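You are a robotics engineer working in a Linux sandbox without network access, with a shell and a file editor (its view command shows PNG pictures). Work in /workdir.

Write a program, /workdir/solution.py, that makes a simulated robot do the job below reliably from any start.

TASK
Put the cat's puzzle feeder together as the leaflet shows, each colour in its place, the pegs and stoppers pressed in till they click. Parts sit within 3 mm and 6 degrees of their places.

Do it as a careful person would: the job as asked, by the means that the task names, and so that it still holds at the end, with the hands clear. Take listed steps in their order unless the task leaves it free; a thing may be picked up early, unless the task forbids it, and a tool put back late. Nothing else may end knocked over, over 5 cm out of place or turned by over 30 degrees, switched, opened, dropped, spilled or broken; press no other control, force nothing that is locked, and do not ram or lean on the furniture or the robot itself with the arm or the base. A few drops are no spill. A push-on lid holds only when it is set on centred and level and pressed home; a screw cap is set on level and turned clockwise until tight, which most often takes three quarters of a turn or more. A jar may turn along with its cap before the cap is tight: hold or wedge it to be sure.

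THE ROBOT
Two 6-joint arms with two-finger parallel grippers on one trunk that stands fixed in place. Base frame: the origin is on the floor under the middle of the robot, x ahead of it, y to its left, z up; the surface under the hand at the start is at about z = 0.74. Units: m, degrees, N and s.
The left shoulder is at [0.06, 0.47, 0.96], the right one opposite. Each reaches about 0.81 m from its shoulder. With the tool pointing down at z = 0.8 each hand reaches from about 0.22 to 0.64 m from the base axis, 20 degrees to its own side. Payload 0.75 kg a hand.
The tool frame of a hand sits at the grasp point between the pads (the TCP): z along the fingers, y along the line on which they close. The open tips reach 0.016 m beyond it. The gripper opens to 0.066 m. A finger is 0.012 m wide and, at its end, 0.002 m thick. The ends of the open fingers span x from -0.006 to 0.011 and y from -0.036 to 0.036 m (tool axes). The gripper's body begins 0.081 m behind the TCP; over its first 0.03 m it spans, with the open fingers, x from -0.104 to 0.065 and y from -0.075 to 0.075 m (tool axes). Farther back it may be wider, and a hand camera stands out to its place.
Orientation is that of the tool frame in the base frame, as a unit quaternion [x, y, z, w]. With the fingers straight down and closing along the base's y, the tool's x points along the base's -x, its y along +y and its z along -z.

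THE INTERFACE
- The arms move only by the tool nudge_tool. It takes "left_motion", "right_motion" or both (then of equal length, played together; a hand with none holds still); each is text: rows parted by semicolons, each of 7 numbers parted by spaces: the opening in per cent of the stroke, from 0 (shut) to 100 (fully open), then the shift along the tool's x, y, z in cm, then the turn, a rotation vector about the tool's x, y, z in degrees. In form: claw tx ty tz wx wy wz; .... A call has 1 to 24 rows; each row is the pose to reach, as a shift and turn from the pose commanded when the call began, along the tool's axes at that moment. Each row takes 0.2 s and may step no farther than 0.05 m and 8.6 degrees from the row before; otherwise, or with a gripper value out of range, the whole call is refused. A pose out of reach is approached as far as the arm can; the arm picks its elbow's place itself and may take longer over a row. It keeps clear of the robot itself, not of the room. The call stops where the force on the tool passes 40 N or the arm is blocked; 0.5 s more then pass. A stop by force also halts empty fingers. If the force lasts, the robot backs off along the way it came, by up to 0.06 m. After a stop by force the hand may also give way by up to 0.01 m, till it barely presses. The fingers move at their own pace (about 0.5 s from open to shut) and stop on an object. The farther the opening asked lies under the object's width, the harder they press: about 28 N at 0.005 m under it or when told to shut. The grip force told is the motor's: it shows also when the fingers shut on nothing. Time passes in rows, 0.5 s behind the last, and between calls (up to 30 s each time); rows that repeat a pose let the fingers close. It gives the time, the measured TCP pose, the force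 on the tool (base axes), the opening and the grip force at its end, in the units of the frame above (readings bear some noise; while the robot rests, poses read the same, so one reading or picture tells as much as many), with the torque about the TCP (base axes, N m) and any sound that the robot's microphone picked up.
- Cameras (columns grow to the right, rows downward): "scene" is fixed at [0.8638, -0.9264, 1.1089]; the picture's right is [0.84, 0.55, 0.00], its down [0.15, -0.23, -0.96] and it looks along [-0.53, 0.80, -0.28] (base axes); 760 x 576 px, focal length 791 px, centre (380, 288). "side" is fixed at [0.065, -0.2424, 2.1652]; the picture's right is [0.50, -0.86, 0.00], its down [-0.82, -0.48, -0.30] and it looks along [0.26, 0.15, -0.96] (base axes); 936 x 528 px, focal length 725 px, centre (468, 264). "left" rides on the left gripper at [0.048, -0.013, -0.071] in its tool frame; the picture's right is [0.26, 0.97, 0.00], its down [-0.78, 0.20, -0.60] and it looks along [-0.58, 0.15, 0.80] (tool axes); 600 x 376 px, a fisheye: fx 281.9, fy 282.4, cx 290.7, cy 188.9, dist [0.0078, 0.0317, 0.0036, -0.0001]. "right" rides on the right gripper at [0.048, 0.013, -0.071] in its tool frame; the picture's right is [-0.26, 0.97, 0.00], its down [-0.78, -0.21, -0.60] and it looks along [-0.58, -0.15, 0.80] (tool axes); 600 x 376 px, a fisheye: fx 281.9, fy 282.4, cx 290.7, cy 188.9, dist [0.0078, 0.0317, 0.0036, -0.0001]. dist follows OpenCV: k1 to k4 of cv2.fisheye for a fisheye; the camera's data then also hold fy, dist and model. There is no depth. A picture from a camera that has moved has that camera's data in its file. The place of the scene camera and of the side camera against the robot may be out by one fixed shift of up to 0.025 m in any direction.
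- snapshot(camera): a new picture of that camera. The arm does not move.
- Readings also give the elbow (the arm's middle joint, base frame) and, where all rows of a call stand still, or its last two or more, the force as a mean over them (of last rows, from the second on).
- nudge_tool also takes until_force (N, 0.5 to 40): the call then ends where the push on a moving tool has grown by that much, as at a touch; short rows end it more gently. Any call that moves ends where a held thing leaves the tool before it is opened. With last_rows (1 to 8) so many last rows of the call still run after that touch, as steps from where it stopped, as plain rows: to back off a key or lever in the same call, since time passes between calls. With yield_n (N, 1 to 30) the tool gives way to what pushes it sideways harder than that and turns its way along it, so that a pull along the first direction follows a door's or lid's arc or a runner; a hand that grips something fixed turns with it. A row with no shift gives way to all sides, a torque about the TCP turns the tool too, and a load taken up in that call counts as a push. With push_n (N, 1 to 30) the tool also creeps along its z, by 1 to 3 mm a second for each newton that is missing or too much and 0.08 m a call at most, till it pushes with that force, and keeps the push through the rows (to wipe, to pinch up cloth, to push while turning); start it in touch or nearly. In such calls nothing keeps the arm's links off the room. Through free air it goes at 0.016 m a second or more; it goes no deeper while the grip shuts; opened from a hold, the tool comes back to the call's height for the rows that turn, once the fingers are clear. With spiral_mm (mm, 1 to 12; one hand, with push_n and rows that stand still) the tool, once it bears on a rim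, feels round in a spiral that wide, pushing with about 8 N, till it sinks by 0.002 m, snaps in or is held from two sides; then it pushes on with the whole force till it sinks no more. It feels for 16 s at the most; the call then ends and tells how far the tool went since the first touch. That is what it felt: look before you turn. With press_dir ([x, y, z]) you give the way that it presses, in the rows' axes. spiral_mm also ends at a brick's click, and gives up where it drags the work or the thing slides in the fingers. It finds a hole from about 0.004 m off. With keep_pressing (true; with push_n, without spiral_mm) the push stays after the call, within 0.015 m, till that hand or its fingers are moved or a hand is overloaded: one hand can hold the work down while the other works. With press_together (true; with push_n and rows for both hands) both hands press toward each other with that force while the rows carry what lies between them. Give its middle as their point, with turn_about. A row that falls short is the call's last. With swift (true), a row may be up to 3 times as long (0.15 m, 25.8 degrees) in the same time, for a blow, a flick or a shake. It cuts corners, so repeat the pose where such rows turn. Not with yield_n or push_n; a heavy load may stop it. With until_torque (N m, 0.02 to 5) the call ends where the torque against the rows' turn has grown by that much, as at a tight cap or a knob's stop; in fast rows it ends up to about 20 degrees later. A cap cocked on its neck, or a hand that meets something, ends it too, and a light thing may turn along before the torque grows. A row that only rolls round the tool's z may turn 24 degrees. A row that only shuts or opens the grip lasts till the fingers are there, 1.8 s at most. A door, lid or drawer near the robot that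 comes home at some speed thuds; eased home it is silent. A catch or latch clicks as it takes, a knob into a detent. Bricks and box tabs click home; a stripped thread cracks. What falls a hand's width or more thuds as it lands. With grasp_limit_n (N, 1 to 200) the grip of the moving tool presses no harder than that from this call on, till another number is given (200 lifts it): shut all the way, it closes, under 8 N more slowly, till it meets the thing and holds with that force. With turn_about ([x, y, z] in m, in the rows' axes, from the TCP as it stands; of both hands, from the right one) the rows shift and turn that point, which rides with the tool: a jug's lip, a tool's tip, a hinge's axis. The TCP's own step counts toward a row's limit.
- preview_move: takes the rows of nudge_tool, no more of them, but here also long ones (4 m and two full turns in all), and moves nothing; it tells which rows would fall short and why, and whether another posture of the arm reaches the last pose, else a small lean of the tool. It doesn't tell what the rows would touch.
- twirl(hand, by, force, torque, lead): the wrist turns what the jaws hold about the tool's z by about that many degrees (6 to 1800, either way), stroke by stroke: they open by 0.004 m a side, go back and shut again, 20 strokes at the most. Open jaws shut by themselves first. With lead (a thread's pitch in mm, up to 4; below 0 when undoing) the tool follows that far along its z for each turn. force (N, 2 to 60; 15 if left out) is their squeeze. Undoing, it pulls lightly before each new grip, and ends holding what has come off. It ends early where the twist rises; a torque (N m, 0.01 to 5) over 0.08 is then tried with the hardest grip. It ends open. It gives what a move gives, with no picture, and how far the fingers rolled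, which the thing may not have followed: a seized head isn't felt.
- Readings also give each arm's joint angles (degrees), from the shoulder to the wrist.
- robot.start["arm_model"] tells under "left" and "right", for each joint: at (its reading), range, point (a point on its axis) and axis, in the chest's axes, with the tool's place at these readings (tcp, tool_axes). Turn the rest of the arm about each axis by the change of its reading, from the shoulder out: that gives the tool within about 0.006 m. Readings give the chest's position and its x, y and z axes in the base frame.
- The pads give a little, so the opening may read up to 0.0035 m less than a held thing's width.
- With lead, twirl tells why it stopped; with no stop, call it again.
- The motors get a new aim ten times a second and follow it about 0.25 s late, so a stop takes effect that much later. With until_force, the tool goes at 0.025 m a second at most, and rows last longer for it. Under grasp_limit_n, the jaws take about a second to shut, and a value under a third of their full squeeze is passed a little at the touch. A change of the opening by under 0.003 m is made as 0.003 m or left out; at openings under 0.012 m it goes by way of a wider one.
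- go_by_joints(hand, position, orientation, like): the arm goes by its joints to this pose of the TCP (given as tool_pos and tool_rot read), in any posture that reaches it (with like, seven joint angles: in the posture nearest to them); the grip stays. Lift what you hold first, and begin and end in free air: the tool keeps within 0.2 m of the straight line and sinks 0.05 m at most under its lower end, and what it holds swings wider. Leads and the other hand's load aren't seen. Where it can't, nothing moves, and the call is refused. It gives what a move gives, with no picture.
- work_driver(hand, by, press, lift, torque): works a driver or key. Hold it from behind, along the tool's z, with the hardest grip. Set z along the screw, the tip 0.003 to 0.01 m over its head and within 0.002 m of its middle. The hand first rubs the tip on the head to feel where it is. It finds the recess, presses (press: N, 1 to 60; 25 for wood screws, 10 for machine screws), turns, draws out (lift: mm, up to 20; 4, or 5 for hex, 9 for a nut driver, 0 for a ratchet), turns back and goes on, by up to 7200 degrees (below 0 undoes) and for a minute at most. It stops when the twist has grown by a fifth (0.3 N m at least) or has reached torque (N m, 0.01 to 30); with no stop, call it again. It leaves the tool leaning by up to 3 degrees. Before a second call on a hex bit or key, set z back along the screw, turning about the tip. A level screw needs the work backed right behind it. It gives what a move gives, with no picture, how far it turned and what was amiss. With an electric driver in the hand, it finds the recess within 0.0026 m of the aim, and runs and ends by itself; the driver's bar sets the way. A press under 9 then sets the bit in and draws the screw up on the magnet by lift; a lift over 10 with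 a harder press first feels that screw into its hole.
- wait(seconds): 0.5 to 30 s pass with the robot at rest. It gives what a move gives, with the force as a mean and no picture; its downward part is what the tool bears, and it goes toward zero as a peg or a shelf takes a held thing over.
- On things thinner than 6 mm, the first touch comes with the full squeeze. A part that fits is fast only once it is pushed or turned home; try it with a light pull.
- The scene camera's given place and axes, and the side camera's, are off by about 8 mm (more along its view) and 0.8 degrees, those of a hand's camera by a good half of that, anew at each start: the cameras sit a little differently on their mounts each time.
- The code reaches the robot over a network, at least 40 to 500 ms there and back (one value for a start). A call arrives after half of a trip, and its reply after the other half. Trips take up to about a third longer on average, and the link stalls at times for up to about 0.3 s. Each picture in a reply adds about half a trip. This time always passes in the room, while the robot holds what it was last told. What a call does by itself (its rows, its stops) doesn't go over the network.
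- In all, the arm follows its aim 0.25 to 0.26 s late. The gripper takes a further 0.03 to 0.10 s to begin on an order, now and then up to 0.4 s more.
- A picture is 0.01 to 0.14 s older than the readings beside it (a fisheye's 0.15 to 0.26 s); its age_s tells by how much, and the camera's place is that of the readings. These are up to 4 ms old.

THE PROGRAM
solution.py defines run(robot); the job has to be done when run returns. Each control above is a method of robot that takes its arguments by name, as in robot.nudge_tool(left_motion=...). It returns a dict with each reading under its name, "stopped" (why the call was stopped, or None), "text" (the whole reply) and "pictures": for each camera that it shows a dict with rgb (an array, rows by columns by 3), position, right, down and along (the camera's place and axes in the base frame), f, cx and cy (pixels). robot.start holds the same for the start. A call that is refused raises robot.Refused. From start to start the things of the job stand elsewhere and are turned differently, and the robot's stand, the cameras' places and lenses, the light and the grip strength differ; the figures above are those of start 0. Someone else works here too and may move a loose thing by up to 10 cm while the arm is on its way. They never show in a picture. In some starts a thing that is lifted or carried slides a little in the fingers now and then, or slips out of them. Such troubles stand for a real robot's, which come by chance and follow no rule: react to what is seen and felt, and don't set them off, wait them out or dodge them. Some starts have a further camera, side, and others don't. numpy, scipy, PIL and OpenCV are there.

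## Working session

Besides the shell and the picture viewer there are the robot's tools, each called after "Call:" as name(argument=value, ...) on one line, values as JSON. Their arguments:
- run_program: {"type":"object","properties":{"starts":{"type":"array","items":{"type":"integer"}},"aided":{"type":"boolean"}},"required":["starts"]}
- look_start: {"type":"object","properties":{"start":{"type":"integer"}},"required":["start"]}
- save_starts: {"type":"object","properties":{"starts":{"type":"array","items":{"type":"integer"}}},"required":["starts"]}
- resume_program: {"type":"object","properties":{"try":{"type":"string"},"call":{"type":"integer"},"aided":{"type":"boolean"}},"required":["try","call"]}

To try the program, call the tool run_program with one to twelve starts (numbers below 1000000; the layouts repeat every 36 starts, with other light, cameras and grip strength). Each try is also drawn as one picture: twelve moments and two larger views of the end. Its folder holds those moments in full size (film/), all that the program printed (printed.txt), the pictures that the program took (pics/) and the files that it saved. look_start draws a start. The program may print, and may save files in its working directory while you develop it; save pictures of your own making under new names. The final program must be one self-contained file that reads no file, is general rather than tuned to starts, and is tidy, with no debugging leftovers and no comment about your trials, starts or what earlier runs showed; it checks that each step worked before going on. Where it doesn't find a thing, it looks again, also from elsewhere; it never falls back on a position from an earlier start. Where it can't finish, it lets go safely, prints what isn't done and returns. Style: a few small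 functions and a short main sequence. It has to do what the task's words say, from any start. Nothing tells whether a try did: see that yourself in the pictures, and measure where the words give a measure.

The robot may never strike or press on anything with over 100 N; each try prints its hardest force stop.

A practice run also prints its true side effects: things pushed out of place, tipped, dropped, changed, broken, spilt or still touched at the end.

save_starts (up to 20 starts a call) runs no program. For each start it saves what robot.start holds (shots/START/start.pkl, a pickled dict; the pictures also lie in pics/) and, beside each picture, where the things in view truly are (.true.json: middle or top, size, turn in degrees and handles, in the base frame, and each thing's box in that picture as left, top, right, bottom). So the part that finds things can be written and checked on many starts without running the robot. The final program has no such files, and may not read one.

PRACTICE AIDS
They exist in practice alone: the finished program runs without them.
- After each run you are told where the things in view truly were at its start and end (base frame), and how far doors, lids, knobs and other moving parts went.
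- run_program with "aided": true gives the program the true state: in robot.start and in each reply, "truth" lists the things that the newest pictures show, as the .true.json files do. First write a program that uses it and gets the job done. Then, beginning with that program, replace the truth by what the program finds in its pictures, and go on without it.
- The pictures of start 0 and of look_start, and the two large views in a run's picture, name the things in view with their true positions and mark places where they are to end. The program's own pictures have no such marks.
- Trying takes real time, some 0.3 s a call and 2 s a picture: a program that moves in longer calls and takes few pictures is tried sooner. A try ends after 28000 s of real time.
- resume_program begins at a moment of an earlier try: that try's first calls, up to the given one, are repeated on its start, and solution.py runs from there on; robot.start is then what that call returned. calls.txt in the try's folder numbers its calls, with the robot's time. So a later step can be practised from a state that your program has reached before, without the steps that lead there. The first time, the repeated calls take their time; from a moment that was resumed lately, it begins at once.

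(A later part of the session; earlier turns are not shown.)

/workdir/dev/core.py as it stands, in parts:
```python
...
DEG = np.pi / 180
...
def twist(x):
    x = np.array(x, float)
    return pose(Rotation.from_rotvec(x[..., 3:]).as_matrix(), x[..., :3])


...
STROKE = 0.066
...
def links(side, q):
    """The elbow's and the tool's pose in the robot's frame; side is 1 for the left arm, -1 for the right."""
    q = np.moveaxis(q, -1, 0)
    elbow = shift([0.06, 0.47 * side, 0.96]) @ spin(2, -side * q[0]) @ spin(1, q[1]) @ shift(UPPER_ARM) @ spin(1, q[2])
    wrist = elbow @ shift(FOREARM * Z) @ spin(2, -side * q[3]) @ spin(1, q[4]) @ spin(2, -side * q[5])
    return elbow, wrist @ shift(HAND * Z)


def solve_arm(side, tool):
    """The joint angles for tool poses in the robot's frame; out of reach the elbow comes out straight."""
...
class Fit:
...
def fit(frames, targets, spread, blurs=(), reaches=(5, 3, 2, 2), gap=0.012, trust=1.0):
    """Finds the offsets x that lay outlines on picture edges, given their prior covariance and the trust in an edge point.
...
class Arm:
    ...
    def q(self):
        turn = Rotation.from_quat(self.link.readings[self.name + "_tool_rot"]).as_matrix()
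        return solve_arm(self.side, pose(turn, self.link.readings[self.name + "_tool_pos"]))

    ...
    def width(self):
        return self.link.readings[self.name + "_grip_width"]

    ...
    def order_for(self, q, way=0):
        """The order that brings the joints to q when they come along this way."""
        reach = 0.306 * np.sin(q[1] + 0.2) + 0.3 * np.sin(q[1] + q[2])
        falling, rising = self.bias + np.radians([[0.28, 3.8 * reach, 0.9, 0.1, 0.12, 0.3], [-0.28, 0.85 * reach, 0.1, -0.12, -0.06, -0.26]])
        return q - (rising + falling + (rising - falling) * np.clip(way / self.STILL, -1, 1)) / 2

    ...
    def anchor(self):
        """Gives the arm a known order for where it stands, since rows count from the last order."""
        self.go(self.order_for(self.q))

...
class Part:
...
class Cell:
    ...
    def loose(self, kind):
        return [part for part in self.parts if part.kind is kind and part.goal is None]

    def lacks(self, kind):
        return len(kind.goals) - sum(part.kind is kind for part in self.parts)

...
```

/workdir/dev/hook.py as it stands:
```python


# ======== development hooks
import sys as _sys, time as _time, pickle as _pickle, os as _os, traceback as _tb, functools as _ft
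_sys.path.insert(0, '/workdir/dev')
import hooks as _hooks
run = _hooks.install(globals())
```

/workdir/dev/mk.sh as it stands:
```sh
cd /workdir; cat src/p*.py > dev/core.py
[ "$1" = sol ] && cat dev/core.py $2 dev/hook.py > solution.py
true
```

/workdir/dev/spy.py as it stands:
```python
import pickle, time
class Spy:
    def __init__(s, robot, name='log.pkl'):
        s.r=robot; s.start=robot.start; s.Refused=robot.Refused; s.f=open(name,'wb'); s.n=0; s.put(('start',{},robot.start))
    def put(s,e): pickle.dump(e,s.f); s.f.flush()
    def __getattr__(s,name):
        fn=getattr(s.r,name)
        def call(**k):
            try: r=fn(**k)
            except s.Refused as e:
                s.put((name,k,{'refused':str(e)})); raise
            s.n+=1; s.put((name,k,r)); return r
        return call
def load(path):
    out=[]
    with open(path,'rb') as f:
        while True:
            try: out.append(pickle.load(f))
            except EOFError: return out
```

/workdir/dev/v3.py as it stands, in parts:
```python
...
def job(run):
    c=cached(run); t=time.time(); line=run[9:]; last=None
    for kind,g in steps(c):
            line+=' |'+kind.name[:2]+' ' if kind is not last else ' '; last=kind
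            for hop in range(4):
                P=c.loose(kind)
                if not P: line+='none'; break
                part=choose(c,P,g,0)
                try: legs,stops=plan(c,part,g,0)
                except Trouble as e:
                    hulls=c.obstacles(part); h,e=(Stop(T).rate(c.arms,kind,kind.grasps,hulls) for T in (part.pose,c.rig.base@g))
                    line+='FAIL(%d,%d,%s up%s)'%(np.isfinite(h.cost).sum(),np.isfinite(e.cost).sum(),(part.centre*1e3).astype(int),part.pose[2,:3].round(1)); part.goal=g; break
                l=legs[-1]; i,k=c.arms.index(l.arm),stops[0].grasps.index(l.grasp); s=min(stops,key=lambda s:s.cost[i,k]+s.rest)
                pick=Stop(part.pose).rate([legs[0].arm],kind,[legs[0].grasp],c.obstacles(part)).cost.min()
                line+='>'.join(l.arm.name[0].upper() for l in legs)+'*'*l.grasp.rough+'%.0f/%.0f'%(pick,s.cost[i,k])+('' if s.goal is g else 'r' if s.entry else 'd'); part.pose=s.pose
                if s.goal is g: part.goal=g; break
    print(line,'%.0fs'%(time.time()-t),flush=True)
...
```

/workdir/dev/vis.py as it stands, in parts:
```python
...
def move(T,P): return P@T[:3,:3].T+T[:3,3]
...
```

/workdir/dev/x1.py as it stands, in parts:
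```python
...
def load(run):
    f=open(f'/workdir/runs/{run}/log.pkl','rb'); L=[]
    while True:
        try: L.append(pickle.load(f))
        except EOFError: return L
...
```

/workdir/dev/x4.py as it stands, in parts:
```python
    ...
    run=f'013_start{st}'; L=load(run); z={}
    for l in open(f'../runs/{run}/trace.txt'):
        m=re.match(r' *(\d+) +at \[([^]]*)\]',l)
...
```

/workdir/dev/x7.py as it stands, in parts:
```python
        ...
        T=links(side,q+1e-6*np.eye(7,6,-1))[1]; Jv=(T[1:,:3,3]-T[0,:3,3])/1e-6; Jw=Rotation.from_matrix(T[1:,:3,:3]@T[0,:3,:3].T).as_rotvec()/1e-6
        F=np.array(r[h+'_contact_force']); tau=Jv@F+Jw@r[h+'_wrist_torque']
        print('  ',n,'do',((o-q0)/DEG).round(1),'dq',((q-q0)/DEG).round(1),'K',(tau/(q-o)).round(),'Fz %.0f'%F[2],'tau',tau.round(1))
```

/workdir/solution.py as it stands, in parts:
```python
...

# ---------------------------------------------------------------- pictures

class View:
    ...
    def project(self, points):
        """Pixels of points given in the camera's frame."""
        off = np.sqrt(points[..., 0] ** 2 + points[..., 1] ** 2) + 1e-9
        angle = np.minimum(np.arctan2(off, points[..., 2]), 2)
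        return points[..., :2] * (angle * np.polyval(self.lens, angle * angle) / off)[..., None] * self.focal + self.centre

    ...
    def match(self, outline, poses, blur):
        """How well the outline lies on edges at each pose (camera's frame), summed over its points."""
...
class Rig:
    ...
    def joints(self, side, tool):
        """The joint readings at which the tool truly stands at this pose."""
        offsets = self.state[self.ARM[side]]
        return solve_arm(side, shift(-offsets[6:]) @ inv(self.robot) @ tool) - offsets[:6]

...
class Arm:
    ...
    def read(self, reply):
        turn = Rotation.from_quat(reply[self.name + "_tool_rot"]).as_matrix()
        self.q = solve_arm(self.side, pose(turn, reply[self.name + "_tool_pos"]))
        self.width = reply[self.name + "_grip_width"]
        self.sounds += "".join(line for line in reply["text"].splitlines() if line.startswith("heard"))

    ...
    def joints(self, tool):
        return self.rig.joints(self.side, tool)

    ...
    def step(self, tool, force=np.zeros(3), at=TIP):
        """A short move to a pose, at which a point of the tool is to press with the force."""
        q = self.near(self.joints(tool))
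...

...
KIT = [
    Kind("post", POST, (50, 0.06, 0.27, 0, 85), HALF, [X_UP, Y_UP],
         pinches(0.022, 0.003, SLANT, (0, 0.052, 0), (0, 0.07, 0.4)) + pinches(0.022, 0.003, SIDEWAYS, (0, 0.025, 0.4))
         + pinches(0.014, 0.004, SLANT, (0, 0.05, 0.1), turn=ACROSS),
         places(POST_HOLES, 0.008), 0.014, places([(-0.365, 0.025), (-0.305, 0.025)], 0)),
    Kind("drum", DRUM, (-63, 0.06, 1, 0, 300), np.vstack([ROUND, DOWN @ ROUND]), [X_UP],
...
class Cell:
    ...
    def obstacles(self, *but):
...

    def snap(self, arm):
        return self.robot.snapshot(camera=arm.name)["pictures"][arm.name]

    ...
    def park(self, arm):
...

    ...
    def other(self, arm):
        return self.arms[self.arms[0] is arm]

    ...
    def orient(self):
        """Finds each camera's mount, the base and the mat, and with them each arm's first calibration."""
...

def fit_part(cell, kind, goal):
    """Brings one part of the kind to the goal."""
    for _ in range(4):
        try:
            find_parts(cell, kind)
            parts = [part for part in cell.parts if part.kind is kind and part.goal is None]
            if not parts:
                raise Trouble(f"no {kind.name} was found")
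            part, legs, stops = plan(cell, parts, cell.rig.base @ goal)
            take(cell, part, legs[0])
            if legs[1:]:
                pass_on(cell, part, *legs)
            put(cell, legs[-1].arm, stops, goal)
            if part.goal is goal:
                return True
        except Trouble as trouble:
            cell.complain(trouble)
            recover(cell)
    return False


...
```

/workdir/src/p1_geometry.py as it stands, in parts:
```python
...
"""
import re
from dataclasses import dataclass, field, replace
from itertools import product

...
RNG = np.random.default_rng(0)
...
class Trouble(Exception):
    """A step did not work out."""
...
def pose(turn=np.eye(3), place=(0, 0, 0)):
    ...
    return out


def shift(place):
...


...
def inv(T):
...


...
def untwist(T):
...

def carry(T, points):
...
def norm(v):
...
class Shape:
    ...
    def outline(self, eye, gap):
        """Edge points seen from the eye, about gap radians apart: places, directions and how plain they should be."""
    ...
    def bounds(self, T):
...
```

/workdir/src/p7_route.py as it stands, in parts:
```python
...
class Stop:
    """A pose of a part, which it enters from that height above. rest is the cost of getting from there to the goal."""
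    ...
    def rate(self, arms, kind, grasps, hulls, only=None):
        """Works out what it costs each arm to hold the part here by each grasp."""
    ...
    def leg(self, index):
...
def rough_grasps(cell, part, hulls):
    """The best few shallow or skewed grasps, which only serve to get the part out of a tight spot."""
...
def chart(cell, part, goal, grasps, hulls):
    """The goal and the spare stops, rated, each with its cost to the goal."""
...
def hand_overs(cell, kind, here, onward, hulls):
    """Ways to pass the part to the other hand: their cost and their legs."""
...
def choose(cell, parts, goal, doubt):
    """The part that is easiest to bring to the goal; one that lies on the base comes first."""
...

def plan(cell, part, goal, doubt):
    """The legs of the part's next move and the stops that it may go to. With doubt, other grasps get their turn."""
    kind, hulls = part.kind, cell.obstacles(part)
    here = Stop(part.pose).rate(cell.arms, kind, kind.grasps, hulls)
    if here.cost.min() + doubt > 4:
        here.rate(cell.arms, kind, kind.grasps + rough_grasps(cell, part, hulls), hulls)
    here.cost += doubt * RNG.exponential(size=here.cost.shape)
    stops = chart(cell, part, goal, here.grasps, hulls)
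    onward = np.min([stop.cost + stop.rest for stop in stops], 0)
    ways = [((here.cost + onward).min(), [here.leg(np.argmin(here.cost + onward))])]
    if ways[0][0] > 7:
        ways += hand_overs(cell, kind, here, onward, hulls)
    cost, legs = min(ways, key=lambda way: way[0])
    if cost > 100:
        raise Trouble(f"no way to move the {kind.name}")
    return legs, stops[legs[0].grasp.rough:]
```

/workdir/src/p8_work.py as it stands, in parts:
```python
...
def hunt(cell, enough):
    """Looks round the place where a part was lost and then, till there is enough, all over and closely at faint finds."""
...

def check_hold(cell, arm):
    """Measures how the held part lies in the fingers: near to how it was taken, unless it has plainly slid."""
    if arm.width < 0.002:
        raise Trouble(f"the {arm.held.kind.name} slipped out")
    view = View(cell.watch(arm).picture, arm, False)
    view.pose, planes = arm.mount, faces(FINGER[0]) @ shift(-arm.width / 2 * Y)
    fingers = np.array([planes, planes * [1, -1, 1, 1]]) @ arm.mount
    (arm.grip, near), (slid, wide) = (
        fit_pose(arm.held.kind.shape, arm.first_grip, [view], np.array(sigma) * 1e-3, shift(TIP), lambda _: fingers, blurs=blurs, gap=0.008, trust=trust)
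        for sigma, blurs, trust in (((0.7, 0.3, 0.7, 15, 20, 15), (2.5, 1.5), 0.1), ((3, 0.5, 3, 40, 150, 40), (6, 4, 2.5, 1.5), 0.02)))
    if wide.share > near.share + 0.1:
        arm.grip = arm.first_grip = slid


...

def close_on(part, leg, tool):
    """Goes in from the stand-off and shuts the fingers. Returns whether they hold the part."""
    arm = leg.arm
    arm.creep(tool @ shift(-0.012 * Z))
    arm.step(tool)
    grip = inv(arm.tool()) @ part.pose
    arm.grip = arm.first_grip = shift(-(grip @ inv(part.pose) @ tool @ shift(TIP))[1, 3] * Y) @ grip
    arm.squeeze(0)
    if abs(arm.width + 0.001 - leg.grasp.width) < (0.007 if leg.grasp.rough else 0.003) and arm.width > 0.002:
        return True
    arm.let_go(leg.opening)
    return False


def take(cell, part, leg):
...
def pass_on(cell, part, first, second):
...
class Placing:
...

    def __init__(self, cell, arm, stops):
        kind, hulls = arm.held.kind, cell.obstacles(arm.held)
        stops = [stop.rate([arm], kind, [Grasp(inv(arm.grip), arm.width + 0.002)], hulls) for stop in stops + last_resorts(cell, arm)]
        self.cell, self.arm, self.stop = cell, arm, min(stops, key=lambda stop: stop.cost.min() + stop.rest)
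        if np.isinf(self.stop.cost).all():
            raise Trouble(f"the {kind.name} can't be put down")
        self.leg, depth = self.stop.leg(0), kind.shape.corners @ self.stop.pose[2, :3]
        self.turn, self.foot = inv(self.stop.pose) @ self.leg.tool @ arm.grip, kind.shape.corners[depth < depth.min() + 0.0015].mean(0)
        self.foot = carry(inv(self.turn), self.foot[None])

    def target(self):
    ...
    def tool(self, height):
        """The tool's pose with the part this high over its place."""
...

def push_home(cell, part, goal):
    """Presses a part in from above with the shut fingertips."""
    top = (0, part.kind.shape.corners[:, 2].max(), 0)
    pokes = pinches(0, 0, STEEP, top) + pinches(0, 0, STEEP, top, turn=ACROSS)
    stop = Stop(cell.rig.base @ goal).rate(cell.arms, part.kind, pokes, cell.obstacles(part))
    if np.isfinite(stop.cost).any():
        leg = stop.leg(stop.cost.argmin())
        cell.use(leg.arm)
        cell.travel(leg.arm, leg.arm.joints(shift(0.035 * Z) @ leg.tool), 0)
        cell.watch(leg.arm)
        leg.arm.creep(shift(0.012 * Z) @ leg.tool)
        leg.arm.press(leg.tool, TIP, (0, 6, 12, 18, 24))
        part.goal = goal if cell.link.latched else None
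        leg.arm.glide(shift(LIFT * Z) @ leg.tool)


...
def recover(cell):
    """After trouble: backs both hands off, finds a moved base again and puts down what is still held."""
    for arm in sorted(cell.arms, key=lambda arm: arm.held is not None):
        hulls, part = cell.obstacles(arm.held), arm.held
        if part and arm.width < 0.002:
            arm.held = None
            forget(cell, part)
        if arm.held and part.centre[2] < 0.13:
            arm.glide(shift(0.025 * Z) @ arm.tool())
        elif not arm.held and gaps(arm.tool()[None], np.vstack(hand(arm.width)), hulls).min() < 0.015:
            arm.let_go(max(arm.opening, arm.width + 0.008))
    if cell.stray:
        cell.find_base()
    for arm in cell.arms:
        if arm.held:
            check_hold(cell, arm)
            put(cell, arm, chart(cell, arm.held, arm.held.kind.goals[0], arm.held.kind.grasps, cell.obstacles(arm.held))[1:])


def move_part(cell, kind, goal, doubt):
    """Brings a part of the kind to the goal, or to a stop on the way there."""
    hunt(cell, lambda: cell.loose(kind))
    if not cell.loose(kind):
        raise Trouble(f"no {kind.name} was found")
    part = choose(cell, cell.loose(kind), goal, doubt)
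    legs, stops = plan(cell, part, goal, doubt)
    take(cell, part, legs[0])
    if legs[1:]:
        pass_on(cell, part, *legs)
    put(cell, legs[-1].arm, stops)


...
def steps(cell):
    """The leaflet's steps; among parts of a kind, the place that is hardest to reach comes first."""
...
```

```bash
cd /workdir; python - <<'E'
p='src/p7_route.py'; s=open(p).read()
a=s.index('def plan(')
s=s[:a]+'''def holds(cell, part, hulls, doubt=0):
    """The part's stop, rated for its own grasps and, if these are poor, for rough ones too."""
    here = Stop(part.pose).rate(cell.arms, part.kind, part.kind.grasps, hulls)
    if here.cost.min() + doubt > 4:
        here.rate(cell.arms, part.kind, part.kind.grasps + rough_grasps(cell, part, hulls), hulls)
    return here


def trapped(cell, part):
    """Whether the parts that go in before this one would bar the way to it."""
    hulls = cell.obstacles(part)
    built = [kind.shape.bounds(cell.rig.base @ goal) for kind in KIT[:KIT.index(part.kind)] for goal in kind.goals]
    return holds(cell, part, np.vstack([hulls, *built])).cost.min() > max(holds(cell, part, hulls).cost.min(), 3) + 2


def plan(cell, part, goal, doubt, aside=False):
    """The legs of the part's next move and the stops that it may go to. With doubt, other grasps get their turn."""
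    hulls = cell.obstacles(part)
    here = holds(cell, part, hulls, doubt)
    here.cost += doubt * RNG.exponential(size=here.cost.shape)
    stops = chart(cell, part, goal, here.grasps, hulls)[aside:]
    onward = np.min([np.minimum(stop.cost + stop.rest, 30) for stop in stops], 0)
    ways = [((here.cost + onward).min(), [here.leg(np.argmin(here.cost + onward))])]
    if ways[0][0] > 7:
        ways += hand_overs(cell, part.kind, here, onward, hulls)
    cost, legs = min(ways, key=lambda way: way[0])
    if np.isinf(cost):
        raise Trouble(f"no way to take the {part.kind.name}")
    return legs, [stop for stop in stops if stop.goal is None or not legs[-1].grasp.rough]


'''
open(p,'w').write(s)
p='src/p8_work.py'; s=open(p).read()
a=s.index('def move_part(')
s=s[:a]+'''def move(cell, part, goal, doubt, aside=False):
    legs, stops = plan(cell, part, goal, doubt, aside)
    take(cell, part, legs[0])
    if legs[1:]:
        pass_on(cell, part, *legs)
    put(cell, legs[-1].arm, stops)


def persist(cell, action, done, tries=12):
    """Repeats an action, with more doubt after each trouble, till it is done. Raises the last trouble if it never is."""
    trouble, troubles = None, 0
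    for _ in range(tries):
        try:
            if trouble:
                recover(cell)
            trouble = None
            if not done():
                action(min(0.4 * troubles, 2))
        except Trouble as new:
            trouble, troubles = new, troubles + 1
        if done() and not trouble:
            return
    raise trouble or Trouble("it didn't stay in place")


# ---------------------------------------------------------------- the job

def take_stock(cell):
    persist(cell, lambda _: cell.orient(), lambda: cell.leaflet is not None, 3)
    persist(cell, lambda _: hunt(cell, lambda: not any(map(cell.lacks, KIT))), lambda: cell.parts, 3)


def clear_the_way(cell):
    """Puts aside the parts that would be out of reach by the time of their step."""
    for part in [part for part in cell.parts if trapped(cell, part)]:
        with suppress(Trouble):
            persist(cell, lambda doubt: move(cell, part, part.kind.goals[0], doubt, True),
                    lambda: part not in cell.parts or not trapped(cell, part), 6)


def fit_part(cell, kind, goal):
    """Brings a part of the kind to the goal, at need by way of other stops."""
    def advance(doubt):
        hunt(cell, lambda: cell.loose(kind))
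        if not cell.loose(kind):
            raise Trouble(f"no {kind.name} was found")
        move(cell, choose(cell, cell.loose(kind), goal, doubt), goal, doubt)
    persist(cell, advance, lambda: any(part.goal is goal for part in cell.parts))


def hardest_first(cell, goals):
    shoulders = carry(cell.rig.robot, np.array([[0.06, 0.47, 0.96], [0.06, -0.47, 0.96]]))
    return sorted(goals, key=lambda goal: -norm(shoulders - (cell.rig.base @ goal)[:3, 3]).min())


def clear_hands(cell):
    """Puts down what is still held and takes both hands away."""
    with suppress(Trouble):
        recover(cell)
    for arm in cell.arms:
        with suppress(Trouble):
            cell.park(arm)


def run(robot):
    cell = Cell(robot)
    try:
        take_stock(cell)
        clear_the_way(cell)
        for kind in KIT:
            for goal in hardest_first(cell, kind.goals):
                fit_part(cell, kind, goal)
    except Trouble as trouble:
        fitted = [part.kind for part in cell.parts if part.goal is not None]
        print(f"Stopped: {trouble}. Not done:", ", ".join(kind.name for kind in KIT if fitted.count(kind) < len(kind.goals)))
    clear_hands(cell)
'''
open(p,'w').write(s)
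p='src/p1_geometry.py'; s=open(p).read()
s=s.replace("import re\n","import re\nfrom contextlib import suppress\n")
open(p,'w').write(s)
E
cat > dev/hooks.py <<'E'
"Logging wrappers; patches the globals of solution.py."
import time, pickle, os, traceback, numpy as np, cv2, re
np.set_printoptions(linewidth=200,precision=1,suppress=True)
class Out(BaseException): pass
class Spy:
    def __init__(s,robot): s.r=robot; s.start=robot.start; s.Refused=robot.Refused; s.f=open('log.pkl','wb'); s.n=0; s.last=robot.start; s.on=lambda *a:0; s.put('start',{},robot.start)
    def put(s,m,k,r):
        r=dict(r); r['pictures']={c:{a:b for a,b in p.items() if a!='rgb'} for c,p in r.get('pictures',{}).items()}
        pickle.dump((m,k,r),s.f); s.f.flush()
    def __getattr__(s,name):
        fn=getattr(s.r,name)
        def call(**k):
            r=fn(**k); s.n+=1; s.last=r; s.put(name,k,r); s.on(name,k,r); return r
        return call
def restore(G,c,path):
    d=pickle.load(open(path,'rb')); K=G['KIT']; c.rig.__dict__.update(d['rig']); c.leaflet=d['leaflet']; c.oriented=True
    c.parts=[G['Part'](K[i],T,None if g is None else K[i].goals[g],s) for i,T,g,s in d['parts']]
    for a,e in zip(c.arms,d['arms']):
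        for k in ('mount','gains','opening','order','bias','grip'): setattr(a,k,e[k])
        a.first_grip=a.grip; a.held=None if e['held'] is None else c.parts[e['held']]
    return d
def install(G):
    F=open('trace.txt','w'); S={}; os.makedirs('v',exist_ok=True); inv,carry,untwist,shift=G['inv'],G['carry'],G['untwist'],G['shift']; MM=np.repeat([1e3,57.3],3)
    def log(*a): print('%4d'%S['spy'].n,*a,file=F,flush=True)
    G['log']=log
    def safe(f,*a,**k):
        try: return f(*a,**k)
        except Exception: log('HOOK',traceback.format_exc()[-300:])
    def wrap(owner,name,before=None,after=None):
        old=owner.get(name) if isinstance(owner,dict) else getattr(owner,name,None)
        if old is None: return print('no hook',name)
        def new(*a,**k):
            t=safe(before,*a,**k) if before else None
            r=old(*a,**k)
            if after: safe(after,r,t,*a,**k)
            return r
        owner.__setitem__(name,new) if isinstance(owner,dict) else setattr(owner,name,new)
    def shot(tag,view,items):
        im=cv2.resize(view.rgb,None,fx=2,fy=2,interpolation=cv2.INTER_CUBIC); cell=S['cell']
        for shape,T,col,gap in [(G['BASE'],cell.rig.base,(0,255,255),.02),(G['MAT'],np.eye(4),(0,255,0),.03)]+[(a,b,(255,0,255),.012) for a,b in items]:
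            C=inv(view.pose)@T
            for u in view.project(carry(C,view.outline(shape,C,gap)[0])): cv2.circle(im,tuple(int(x) for x in ((u+.5)*2-.5)*16),14,col,-1,cv2.LINE_AA,4)
        cv2.imwrite('v/%04d_%s.jpg'%(S['spy'].n,tag),im[...,::-1])
    def on(name,k,r):
        if time.time()-S['t']>G.get('LIMIT',3000) or os.path.exists('/tmp/stop') or os.path.exists('stop'): raise Out()
        extra=[l for l in r['text'].split('\n') if not re.match(r'(time_s|left_|right_|chest|left joints allow|right joints allow|stops so far)',l) and l.strip()]
        if extra and name!='snapshot': log('   TEXT',' | '.join(extra)[:300])
    def lean(T): return '%.0f'%(np.degrees(np.arccos(-T[2,2]))*(1 if T[2,0]<0 else -1))
    def save(tag):
        c=S['cell']; K=G['KIT']
        pickle.dump(dict(n=S['spy'].n,rig=c.rig.__dict__,leaflet=c.leaflet,parts=[(K.index(p.kind),p.pose,None if p.goal is None else [g is p.goal for g in p.kind.goals].index(True),p.score) for p in c.parts],
            readings={k:v for k,v in c.link.readings.items() if k!='pictures'},
            arms=[dict(mount=a.mount,gains=a.gains,opening=a.opening,order=a.order,bias=a.bias,grip=a.grip,q=a.q,width=a.width,held=c.parts.index(a.held) if a.held else None) for a in c.arms]),open('v/%04d_%s.pkl'%(S['spy'].n,tag),'wb'))
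    Cell,Arm,Rig,Placing=G['Cell'],G['Arm'],G['Rig'],G['Placing']
    def born(r,t,c,robot):
        S.update(cell=c)
        if G.get('RESUME'): S['spy'].n=restore(G,c,G['RESUME'])['n']
    wrap(Cell,'__init__',after=born)
    def complain(s,t): Exception.__init__(s,t); log('TROUBLE',t); S['T'].append('%d:%s'%(S['spy'].n,str(t)[:28]))
    G['Trouble'].__init__=complain
    wrap(G,'fit',before=lambda *a,**k:0,after=lambda r,*a,**k:S.update(fits=(S.get('fits',[])+[r])[-3:]))
    def looked(v,t,c,a):
        f=S['fits'][-1]; S.update(view=v,reg=f); d=(c.rig.state[18:]-t)*[1e3,1e3,57.3]
        if c.stray or f.share<.6 or abs(d).max()>.7: log('   look',f.hits,f.counts,'STRAY'*c.stray,'base moved',d)
        if c.stray: shot('stray',v,[])
    wrap(Cell,'look',before=lambda c,a:c.rig.state[18:].copy(),after=looked)
    wrap(Cell,'find_base',before=lambda c:log('find_base'))
    wrap(G,'survey',after=lambda r,t,c,*a:log('survey',len(c.views),' '.join('%s%d'%(p.kind.name[:2],100*p.score) for p in c.parts if p.goal is None),'missing',[k.name for k in G['KIT'] if c.lacks(k)],'hints',len(c.hints)))
    wrap(G,'fit_part',before=lambda c,k,g:(log('=====',k.name,g[:3,3]*1e3),S.update(n0=S['spy'].n))[0],after=lambda r,t,c,k,g:(log('DONE',k.name,S['spy'].n-S['n0']),S['R'].append(k.name[:2])))
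    wrap(G,'plan',before=lambda *a:save('plan'),after=lambda r,t,c,p,g,doubt,*a:log('plan',p.kind.name,p.centre*1e3,'up',p.pose[2,:3],' > '.join('%s%s w%.0f o%.0f lean %s c%.1f'%(l.arm.name,'*'*l.grasp.rough,l.grasp.width*1e3,l.opening*1e3,lean(l.tool),l.grasp.cost) for l in r[0]),'doubt %.1f'%doubt,a))
    wrap(G,'recheck',before=lambda c,p,v:p.pose,after=lambda b,T,c,p,views:(log('  recheck %.2f'%b.score,np.array(G['offset'](p.kind,T,b.pose))*[1e3,1]),shot('check',views[-1],[(p.kind.shape,b.pose)])))
    wrap(G,'close_on',after=lambda r,t,p,l,tool:r and log('  closed w%.1f'%(l.arm.width*1e3),'miss',untwist(inv(tool)@l.arm.tool())*MM))
    wrap(Arm,'let_go',before=lambda a,o:(S.pop('ins',0),log('  let_go w%.1f'%(a.width*1e3))))
    def grip(r,old,c,a):
        at=shift(G['TIP']); f,w=S['fits'][-2:]; v=S['view']
        log('  grip %d/%d w%.1f'%(f.hits.sum(),f.counts.sum(),a.width*1e3),untwist(inv(at)@a.grip@inv(old)@at)*MM,'slid %.2f reg %d/%d'%(w.share-f.share,S['reg'].hits.sum(),S['reg'].counts.sum())); shot('grip',v,[(a.held.kind.shape,v.pose@inv(a.mount)@a.grip)])
    wrap(G,'check_hold',before=lambda c,a:a.grip,after=grip)
    wrap(Placing,'__init__',after=lambda r,t,p,c,a,stops:(S.update(ins=p),log('  place','GOAL' if p.stop.goal is not None else 'rack' if p.stop.entry else 'last' if p.stop.rest>150 else 'spot',p.target()[:3,3]*1e3,'cost %.1f rest %.1f lean %s q'%(p.stop.cost.min(),p.stop.rest,lean(p.tool(0))),(a.joints(p.tool(0))*57.3).round())))
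    def sent(r,t,a,*x,**k):
        p=S.get('ins')
        if p and p.arm is a and a.held:
            d=(carry(a.tool()@a.grip,p.foot)-carry(p.target(),p.foot))[0]-[0,0,p.stop.entry]
            log('     at',d*1e3,untwist(a.tool()@inv(p.tool(0)))[3:]*57.3,'F',np.array(S['spy'].last[a.name+'_contact_force']).round())
    wrap(Arm,'go',after=sent)
    wrap(Arm,'seek',before=lambda a:log('   seek'))
    wrap(G,'push_home',before=lambda *a:log('  push_home'))
    wrap(G,'recover',before=lambda *a:(S.pop('ins',0),log('  recover')))
    oldfp=G['fit_pose']
    def fit_pose(shape,T,views,*a,**k):
        r=oldfp(shape,T,views,*a,**k)
        if k.get('trust')==0.1 and k.get('blurs')[0]==5: safe(lambda:(log('  passed %d/%d'%(r[1].hits.sum(),r[1].counts.sum()),r[1].x*MM),shot('pass',views[0],[(shape,r[0])])))
        return r
    G['fit_pose']=fit_pose
    def routed(path,t,c,a,start,end):
        sp=np.vstack(G['hand'](a.width)); h=np.vstack([c.obstacles(a.held),c.other(a).hulls()])
        if a.held: sp=np.vstack([sp,np.c_[carry(a.grip,a.held.kind.shape.samples),np.zeros(40)]])
        P=[start]+path; Q=np.vstack([np.linspace(u,v,6) for u,v in zip(P,P[1:])]); g=G['gaps'](a.tool(Q),sp,h).min(1)
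        if g.min()<.004: log('   ROUTE gap %.1f at %d/%d ends %.1f %.1f'%(g.min()*1e3,g.argmin(),len(g),g[0]*1e3,g[-1]*1e3))
    wrap(Cell,'route',after=routed)
    real=G['run']
    def run(robot):
        S.update(spy=Spy(robot),T=[],R=[],t=time.time()); S['spy'].on=on; t=time.time()
        try: real(S['spy'])
        except Out: print('OUT')
        except Exception: log(traceback.format_exc()); print('CRASH',traceback.format_exc()[-300:])
        safe(save,'end'); line=' '.join(S['R'])+' | calls %d troubles %d real %.0f cpu %.0f'%(S['spy'].n,len(S['T']),time.time()-t,time.process_time()); print(line); log('END',line)
    return run
E
cat > /tmp/ed.py <<'E'
p='/workdir/dev/v3.py'; s=open(p).read()
s=s.replace("    for kind,g in steps(c):\n","""    for part in [p for p in c.parts if trapped(c,p)]:
        legs,stops=plan(c,part,part.kind.goals[0],0,True); l=legs[-1]; l.arm.held,l.arm.grip=part,inv(l.tool)@(part.pose if len(legs)==1 else legs[0].offer@inv(legs[0].grasp.pose))
        P=Placing(c,l.arm,stops); l.arm.held=None; part.pose=P.target(); line+=' early %s rest %.0f'%(part.kind.name,P.stop.rest)
    for kind,g in [(k,g) for k in KIT for g in hardest_first(c,k.goals)]:
""")
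s=s.replace("""                pick=""","""                if np.isinf(s.cost[i,k]):
                    l.arm.held,l.arm.grip=part,inv(l.grasp.pose); P=Placing(c,l.arm,stops); l.arm.held=None; part.pose=P.target(); line+='LAST'; continue
                pick=""")
open(p,'w').write(s)
E
python /tmp/ed.py; sh dev/mk.sh sol; cd dev; export OMP_NUM_THREADS=1 OPENBLAS_NUM_THREADS=1; (python v3.py 006_start37 006_start52 > /tmp/o1 2>&1 &  python v3.py 006_start60 007_start96 >/tmp/o2 2>&1; wait); cat /tmp/o1 /tmp/o2; cat fake.py | head -50
```

```text
37 |po L0/0 L1/1 |dr L1/0 |st L1/1 L*6/4dL>R1/0 |ta R1/1dR1/1 R1/1dR1/1 R4/1 |sh R2/2 R>L1/0 R2/2 |fe R>L1/2 R>L1/3 R>L1/11 |we L0/1 L0/4 L>R1/1 |re L1/3 |ye L0/1 |bl L0/0 13s
Traceback (most recent call last):
  File "/workdir/dev/v3.py", line 31, in <module>
    for run in (sys.argv[1:] or RUNS): job(run)
                                       ~~~^^^^^
  File "/workdir/dev/v3.py", line 12, in job
    P=Placing(c,l.arm,stops); l.arm.held=None; part.pose=P.target(); line+=' early %s rest %.0f'%(part.kind.name,P.stop.rest)
  File "/workdir/dev/core.py", line 1402, in __init__
    kind, hulls = arm.held.kind, cell.obstacles(arm.held)
                                 ~~~~~~~~~~~~~~^^^^^^^^^^
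  File "/workdir/dev/core.py", line 853, in obstacles
    return np.vstack([self.fixtures(), self.BENCH.bounds(self.rig.robot), self.things(*but)])
                                                                          ~~~~~~~~~~~^^^^^^
  File "/workdir/dev/core.py", line 846, in things
    arm.held.pose = arm.tool() @ arm.grip
                    ~~~~~~~~^^
  File "/workdir/dev/core.py", line 566, in tool
    return self.rig.tool(self.side, self.q if q is None else q)
                                    ^^^^^^
  File "/workdir/dev/core.py", line 558, in q
    turn = Rotation.from_quat(self.link.readings[self.name + "_tool_rot"]).as_matrix()
                              ^^^^^^^^^
AttributeError: 'Arm' object has no attribute 'link'
Traceback (most recent call last):
  File "/workdir/dev/v3.py", line 31, in <module>
    for run in (sys.argv[1:] or RUNS): job(run)
                                       ~~~^^^^^
  File "/workdir/dev/v3.py", line 12, in job
    P=Placing(c,l.arm,stops); l.arm.held=None; part.pose=P.target(); line+=' early %s rest %.0f'%(part.kind.name,P.stop.rest)
  File "/workdir/dev/core.py", line 1402, in __init__
    kind, hulls = arm.held.kind, cell.obstacles(arm.held)
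                                 ~~~~~~~~~~~~~~^^^^^^^^^^
  File "/workdir/dev/core.py", line 853, in obstacles
    return np.vstack([self.fixtures(), self.BENCH.bounds(self.rig.robot), self.things(*but)])
                                                                          ~~~~~~~~~~~^^^^^^
  File "/workdir/dev/core.py", line 846, in things
    arm.held.pose = arm.tool() @ arm.grip
                    ~~~~~~~~^^
  File "/workdir/dev/core.py", line 566, in tool
    return self.rig.tool(self.side, self.q if q is None else q)
                                    ^^^^^^
  File "/workdir/dev/core.py", line 558, in q
    turn = Rotation.from_quat(self.link.readings[self.name + "_tool_rot"]).as_matrix()
                              ^^^^^^^^^
AttributeError: 'Arm' object has no attribute 'link'
"Replays a log: returns the logged replies in order."
from spy import load
class Done(Exception): pass
class Replay:
    class Refused(Exception): pass
    def __init__(s,path,strict=True): s.L=load(path); s.start=s.L[0][2]; s.i=0; s.strict=strict
    def __getattr__(s,name):
        def call(**k):
            s.i+=1
            if s.i>=len(s.L): raise Done()
            n,kk,r=s.L[s.i]
            if n!=name: raise Done(f'call {s.i}: {name} instead of {n}')
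            return r
        return call
```

```bash
cd /workdir/dev; export OMP_NUM_THREADS=1 OPENBLAS_NUM_THREADS=1; cat > dry.py <<'E'
"Dry run of the executor with a perfect robot and no vision: python dry.py 006_start37"
import sys,os,pickle,glob,time,numpy as np
import core; from core import *
import hooks
from spy import load
name=sys.argv[1]; os.makedirs('/tmp/dry/'+name,exist_ok=True); os.chdir('/tmp/dry/'+name)
old=pickle.load(open(f'/tmp/cell_{name}.pkl','rb')); L=load(f'/workdir/runs/{name}/log.pkl')
class Mock:
    class Refused(Exception): pass
    def __init__(s):
        s.start=L[0][2]; s.r={k:v for k,v in s.start.items() if k!='pictures'}; s.cmd={}; s.want=0.0; s.time=0; s.snap=False
    def out(s,text=''): return dict(s.r,text=text,stopped=None,pictures=s.start['pictures'])
    def put(s,h,T):
        side=1 if h=='left' else -1; s.cmd[h]=T; o=solve_arm(side,T); arm=[a for a in CELL[0].arms if a.name==h][0]
        lo,hi=(o+(o-arm.order_for(o,w*np.ones(6))) for w in (1,-1)); q=np.clip(arm.q,np.minimum(lo,hi),np.maximum(lo,hi))
        T=links(side,q)[1]; s.r[h+'_tool_pos']=T[:3,3]; s.r[h+'_tool_rot']=Rotation.from_matrix(T[:3,:3]).as_quat()
    def go_by_joints(s,hand,position,orientation,like):
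        s.put(hand,pose(Rotation.from_quat(orientation).as_matrix(),position)); t,s.snap=s.snap,False; return s.out('heard: snap' if t else '')
    def snapshot(s,camera): return s.out()
    def nudge_tool(s,left_motion=None,right_motion=None,**k):
        h='left' if left_motion else 'right'; R=np.array([r.split() for r in (left_motion or right_motion).split(';')],float)
        P=twist(np.vstack([np.zeros(6),R[:,1:]/np.repeat([100,1/DEG],3)])); d=untwist(inv(P[:-1])@P[1:])
        if len(R)>24 or norm(d[:,:3]).max()>.05 or norm(d[:,3:]).max()>8.6*DEG: raise s.Refused('step')
        s.put(h,s.cmd[h]@P[-1]); s.r[h+'_grip_width']=R[-1,0]*STROKE/100 if R[-1,0]>0 else s.want
        return s.out()
CELL=[]; M=Mock()
def orient(c):
    CELL.append(c); c.rig.__dict__.update(old.rig.__dict__); c.leaflet=old.leaflet; c.oriented=True
    for a,b in zip(c.arms,old.arms): a.mount=b.mount; a.anchor()
    c.parts=[Part(KIT[i],T,score=s) for i,T,s in pickle.load(open(f'/tmp/parts_{name}.pkl','rb'))]
Cell.orient=orient
F=Fit(np.zeros(21),np.eye(21),np.array([100.,100]),np.array([100.,100]))
core.fit=lambda *a,**k:F
Rig.register=lambda s,v,b:bool(core.fit())
core.fit_pose=lambda shape,T,*a,**k:(T,core.fit() and Fit(np.zeros(6),0,F.hits,F.counts))
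core.hunt=lambda *a:None
core.recheck=lambda c,p,v:Part(p.kind,p.pose,score=.9)
oc=core.close_on
def close_on(part,leg,tool): M.want=leg.grasp.width-.001; return oc(part,leg,tool)
core.close_on=close_on
op=Arm.press
def press(a,tool,at,forces): M.snap=len(forces)>2; op(a,tool,at,forces)
Arm.press=press
of=core.fit_part
core.fit_part=lambda c,k,g:of(c,k,g) if c.loose(k) else None
hooks.install(core.__dict__)(M)
E
for r in 006_start52 006_start60; do (python dry.py $r > /tmp/o_$r 2>&1 &) ; done; sleep 100; cat /tmp/o_006_start52 /tmp/o_006_start60; head -70 /tmp/dry/006_start52/trace.txt
```

```text
po po dr st st ta ta ta sh sh sh fe fe fe we we we re ye bl | calls 446 troubles 0 real 15 cpu 16
po po dr st st ta ta ta sh sh sh fe fe fe we we we re ye bl | calls 445 troubles 0 real 16 cpu 17
   2 plan stopper [-150.9  147.7    1.2] up [-0.   1.  -0.3] left* w16 o32 lean -22 c3.4 doubt 0.0 (True,)
   6   recheck 0.90 [0. 0.]
   9   closed w15.4 miss [-0.1  0.1  0.   0.   0.  -0. ]
  11   grip 200/200 w15.4 [-0. -0.  0.  0.  0.  0.] slid 0.00 reg 200/200
  11   place spot [-519.   -30.    -1.3] cost 0.4 rest 3.2 lean -31 q [-11.  38. 100.  26.  66.  43.]
  14   grip 200/200 w15.4 [-0. -0.  0.  0.  0.  0.] slid 0.00 reg 200/200
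  15      at [ 0. -0.  8.] [-0. -0. -0.] F [1. 0. 0.]
  16      at [ 0. -0. -1.] [-0. -0. -0.] F [1. 0. 0.]
  17      at [ 0. -0. -1.] [-0. -0. -0.] F [1. 0. 0.]
  17   let_go w15.4
  20   recheck 0.90 [0. 0.]
  20 ===== post [-15.  60.   8.]
  20 plan post [-365.1   24.7   42.6] up [-0. -0.  1.] left w22 o38 lean -45 c0.0 doubt 0.0 (False,)
  22   recheck 0.90 [0. 0.]
  25   closed w21.0 miss [-0.1  0.3  0.1 -0.  -0.  -0. ]
  27   grip 200/200 w21.0 [-0. -0. -0.  0.  0.  0.] slid 0.00 reg 200/200
  27   place GOAL [-15.   59.8   8. ] cost 1.0 rest 0.0 lean -45 q [ 38.  62.  46.  47.  50. 109.]
  29   grip 200/200 w21.0 [-0. -0. -0.  0.  0.  0.] slid 0.00 reg 200/200
  30      at [0. 0. 8.] [ 0. -0. -0.] F [1. 0. 0.]
  31   grip 200/200 w21.0 [-0. -0. -0.  0.  0.  0.] slid 0.00 reg 200/200
  32      at [0. 0. 3.] [ 0. -0. -0.] F [1. 0. 0.]
  33      at [-0. -0. -6.] [-0.  0. -0.] F [1. 0. 0.]
  34      at [  0.1   0.1 -14.9] [ 0. -0. -0.] F [1. 0. 0.]
  35      at [  0.1   0.1 -14.9] [ 0. -0. -0.] F [1. 0. 0.]
  35   let_go w21.0
  38   recheck 0.90 [0. 0.]
  38 DONE post 18
  38 ===== post [-135.   60.    8.]
  38 plan post [-305.3   25.    42.5] up [-0. -0.  1.] left w22 o38 lean -20 c0.0 doubt 0.0 (False,)
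  40   recheck 0.90 [0. 0.]
  43   closed w21.0 miss [-0.1  0.2  0.1 -0.  -0.  -0. ]
  45   grip 200/200 w21.0 [-0. -0.  0.  0.  0.  0.] slid 0.00 reg 200/200
  45   place GOAL [-135.    59.8    8. ] cost 0.2 rest 0.0 lean -20 q [ 35.  50.  59.  20.  60. 120.]
  47   grip 200/200 w21.0 [-0. -0.  0.  0.  0.  0.] slid 0.00 reg 200/200
  48      at [0. 0. 8.] [ 0. -0.  0.] F [1. 0. 0.]
  49   grip 200/200 w21.0 [-0. -0.  0.  0.  0.  0.] slid 0.00 reg 200/200
  50      at [0. 0. 3.] [ 0. -0. -0.] F [1. 0. 0.]
  51      at [ 0.  0. -6.] [ 0. -0.  0.] F [1. 0. 0.]
  52      at [  0.   0. -15.] [ 0. -0. -0.] F [1. 0. 0.]
  53      at [  0.   0. -15.] [ 0. -0. -0.] F [1. 0. 0.]
  53   let_go w21.0
  56   recheck 0.90 [0. 0.]
  56 DONE post 18
  56 ===== drum [-75.   60.   71.5]
  56 plan drum [-391.4  147.6   18.3] up [1.  0.1 0.2] left w38 o54 lean 9 c0.0 doubt 0.0 (False,)
  58   recheck 0.90 [0. 0.]
  61   closed w37.0 miss [-0.  -0.1  0.   0.  -0.  -0. ]
  63   grip 200/200 w37.0 [ 0. -0.  0.  0.  0.  0.] slid 0.00 reg 200/200
  63   place GOAL [-75.   59.8  71.5] cost 0.5 rest 0.0 lean 25 q [ 43.  51.  56.   8.  48. -49.]
  65   grip 200/200 w37.0 [ 0. -0.  0.  0.  0.  0.] slid 0.00 reg 200/200
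  66      at [0. 0. 8.] [ 0. -0. -0.] F [1. 0. 0.]
  67   grip 200/200 w37.0 [ 0. -0.  0.  0.  0.  0.] slid 0.00 reg 200/200
  68      at [ 0. -0.  3.] [-0. -0.  0.] F [1. 0. 0.]
  69      at [ 0.  0. -6.] [ 0. -0.  0.] F [1. 0. 0.]
  70      at [  0.    0.  -24.5] [ 0. -0. -0.] F [1. 0. 0.]
  71      at [  0.    0.  -24.5] [ 0. -0. -0.] F [1. 0. 0.]
  71   let_go w37.0
  74   recheck 0.90 [0. 0.]
  74 DONE drum 18
  74 ===== stopper [-15.  60.  93.]
  74 plan stopper [ -26.9 -148.3    7.7] up [1.  0.  0.1] right w21 o37 lean 24 c0.0 doubt 0.0 (False,)
  78   recheck 0.90 [0. 0.]
  81   closed w20.4 miss [ 0.  0.  0. -0. -0.  0.]
  83   grip 200/200 w20.4 [ 0.  0. -0.  0.  0.  0.] slid 0.00 reg 200/200
  83   place GOAL [-15.   59.8  93. ] cost 1.1 rest 0.0 lean -60 q [28. 47. 76. 74. 53. 67.]
  86   grip 200/200 w20.4 [ 0.  0. -0.  0.  0.  0.] slid 0.00 reg 200/200
  87      at [ 0. -0.  8.] [-0. -0. -0.] F [ 0. -1. -1.]
  88   grip 200/200 w20.4 [ 0.  0. -0.  0.  0.  0.] slid 0.00 reg 200/200
  89      at [-0.1  0.3  3.4] [ 0.1  0.  -0. ] F [ 0. -1. -1.]
  90      at [ 0. -0. -6.] [-0. -0. -0.] F [ 0. -1. -1.]
```

```bash
cd /workdir; rm -f /tmp/stop; sh dev/mk.sh sol
```

```text
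(no output)
```

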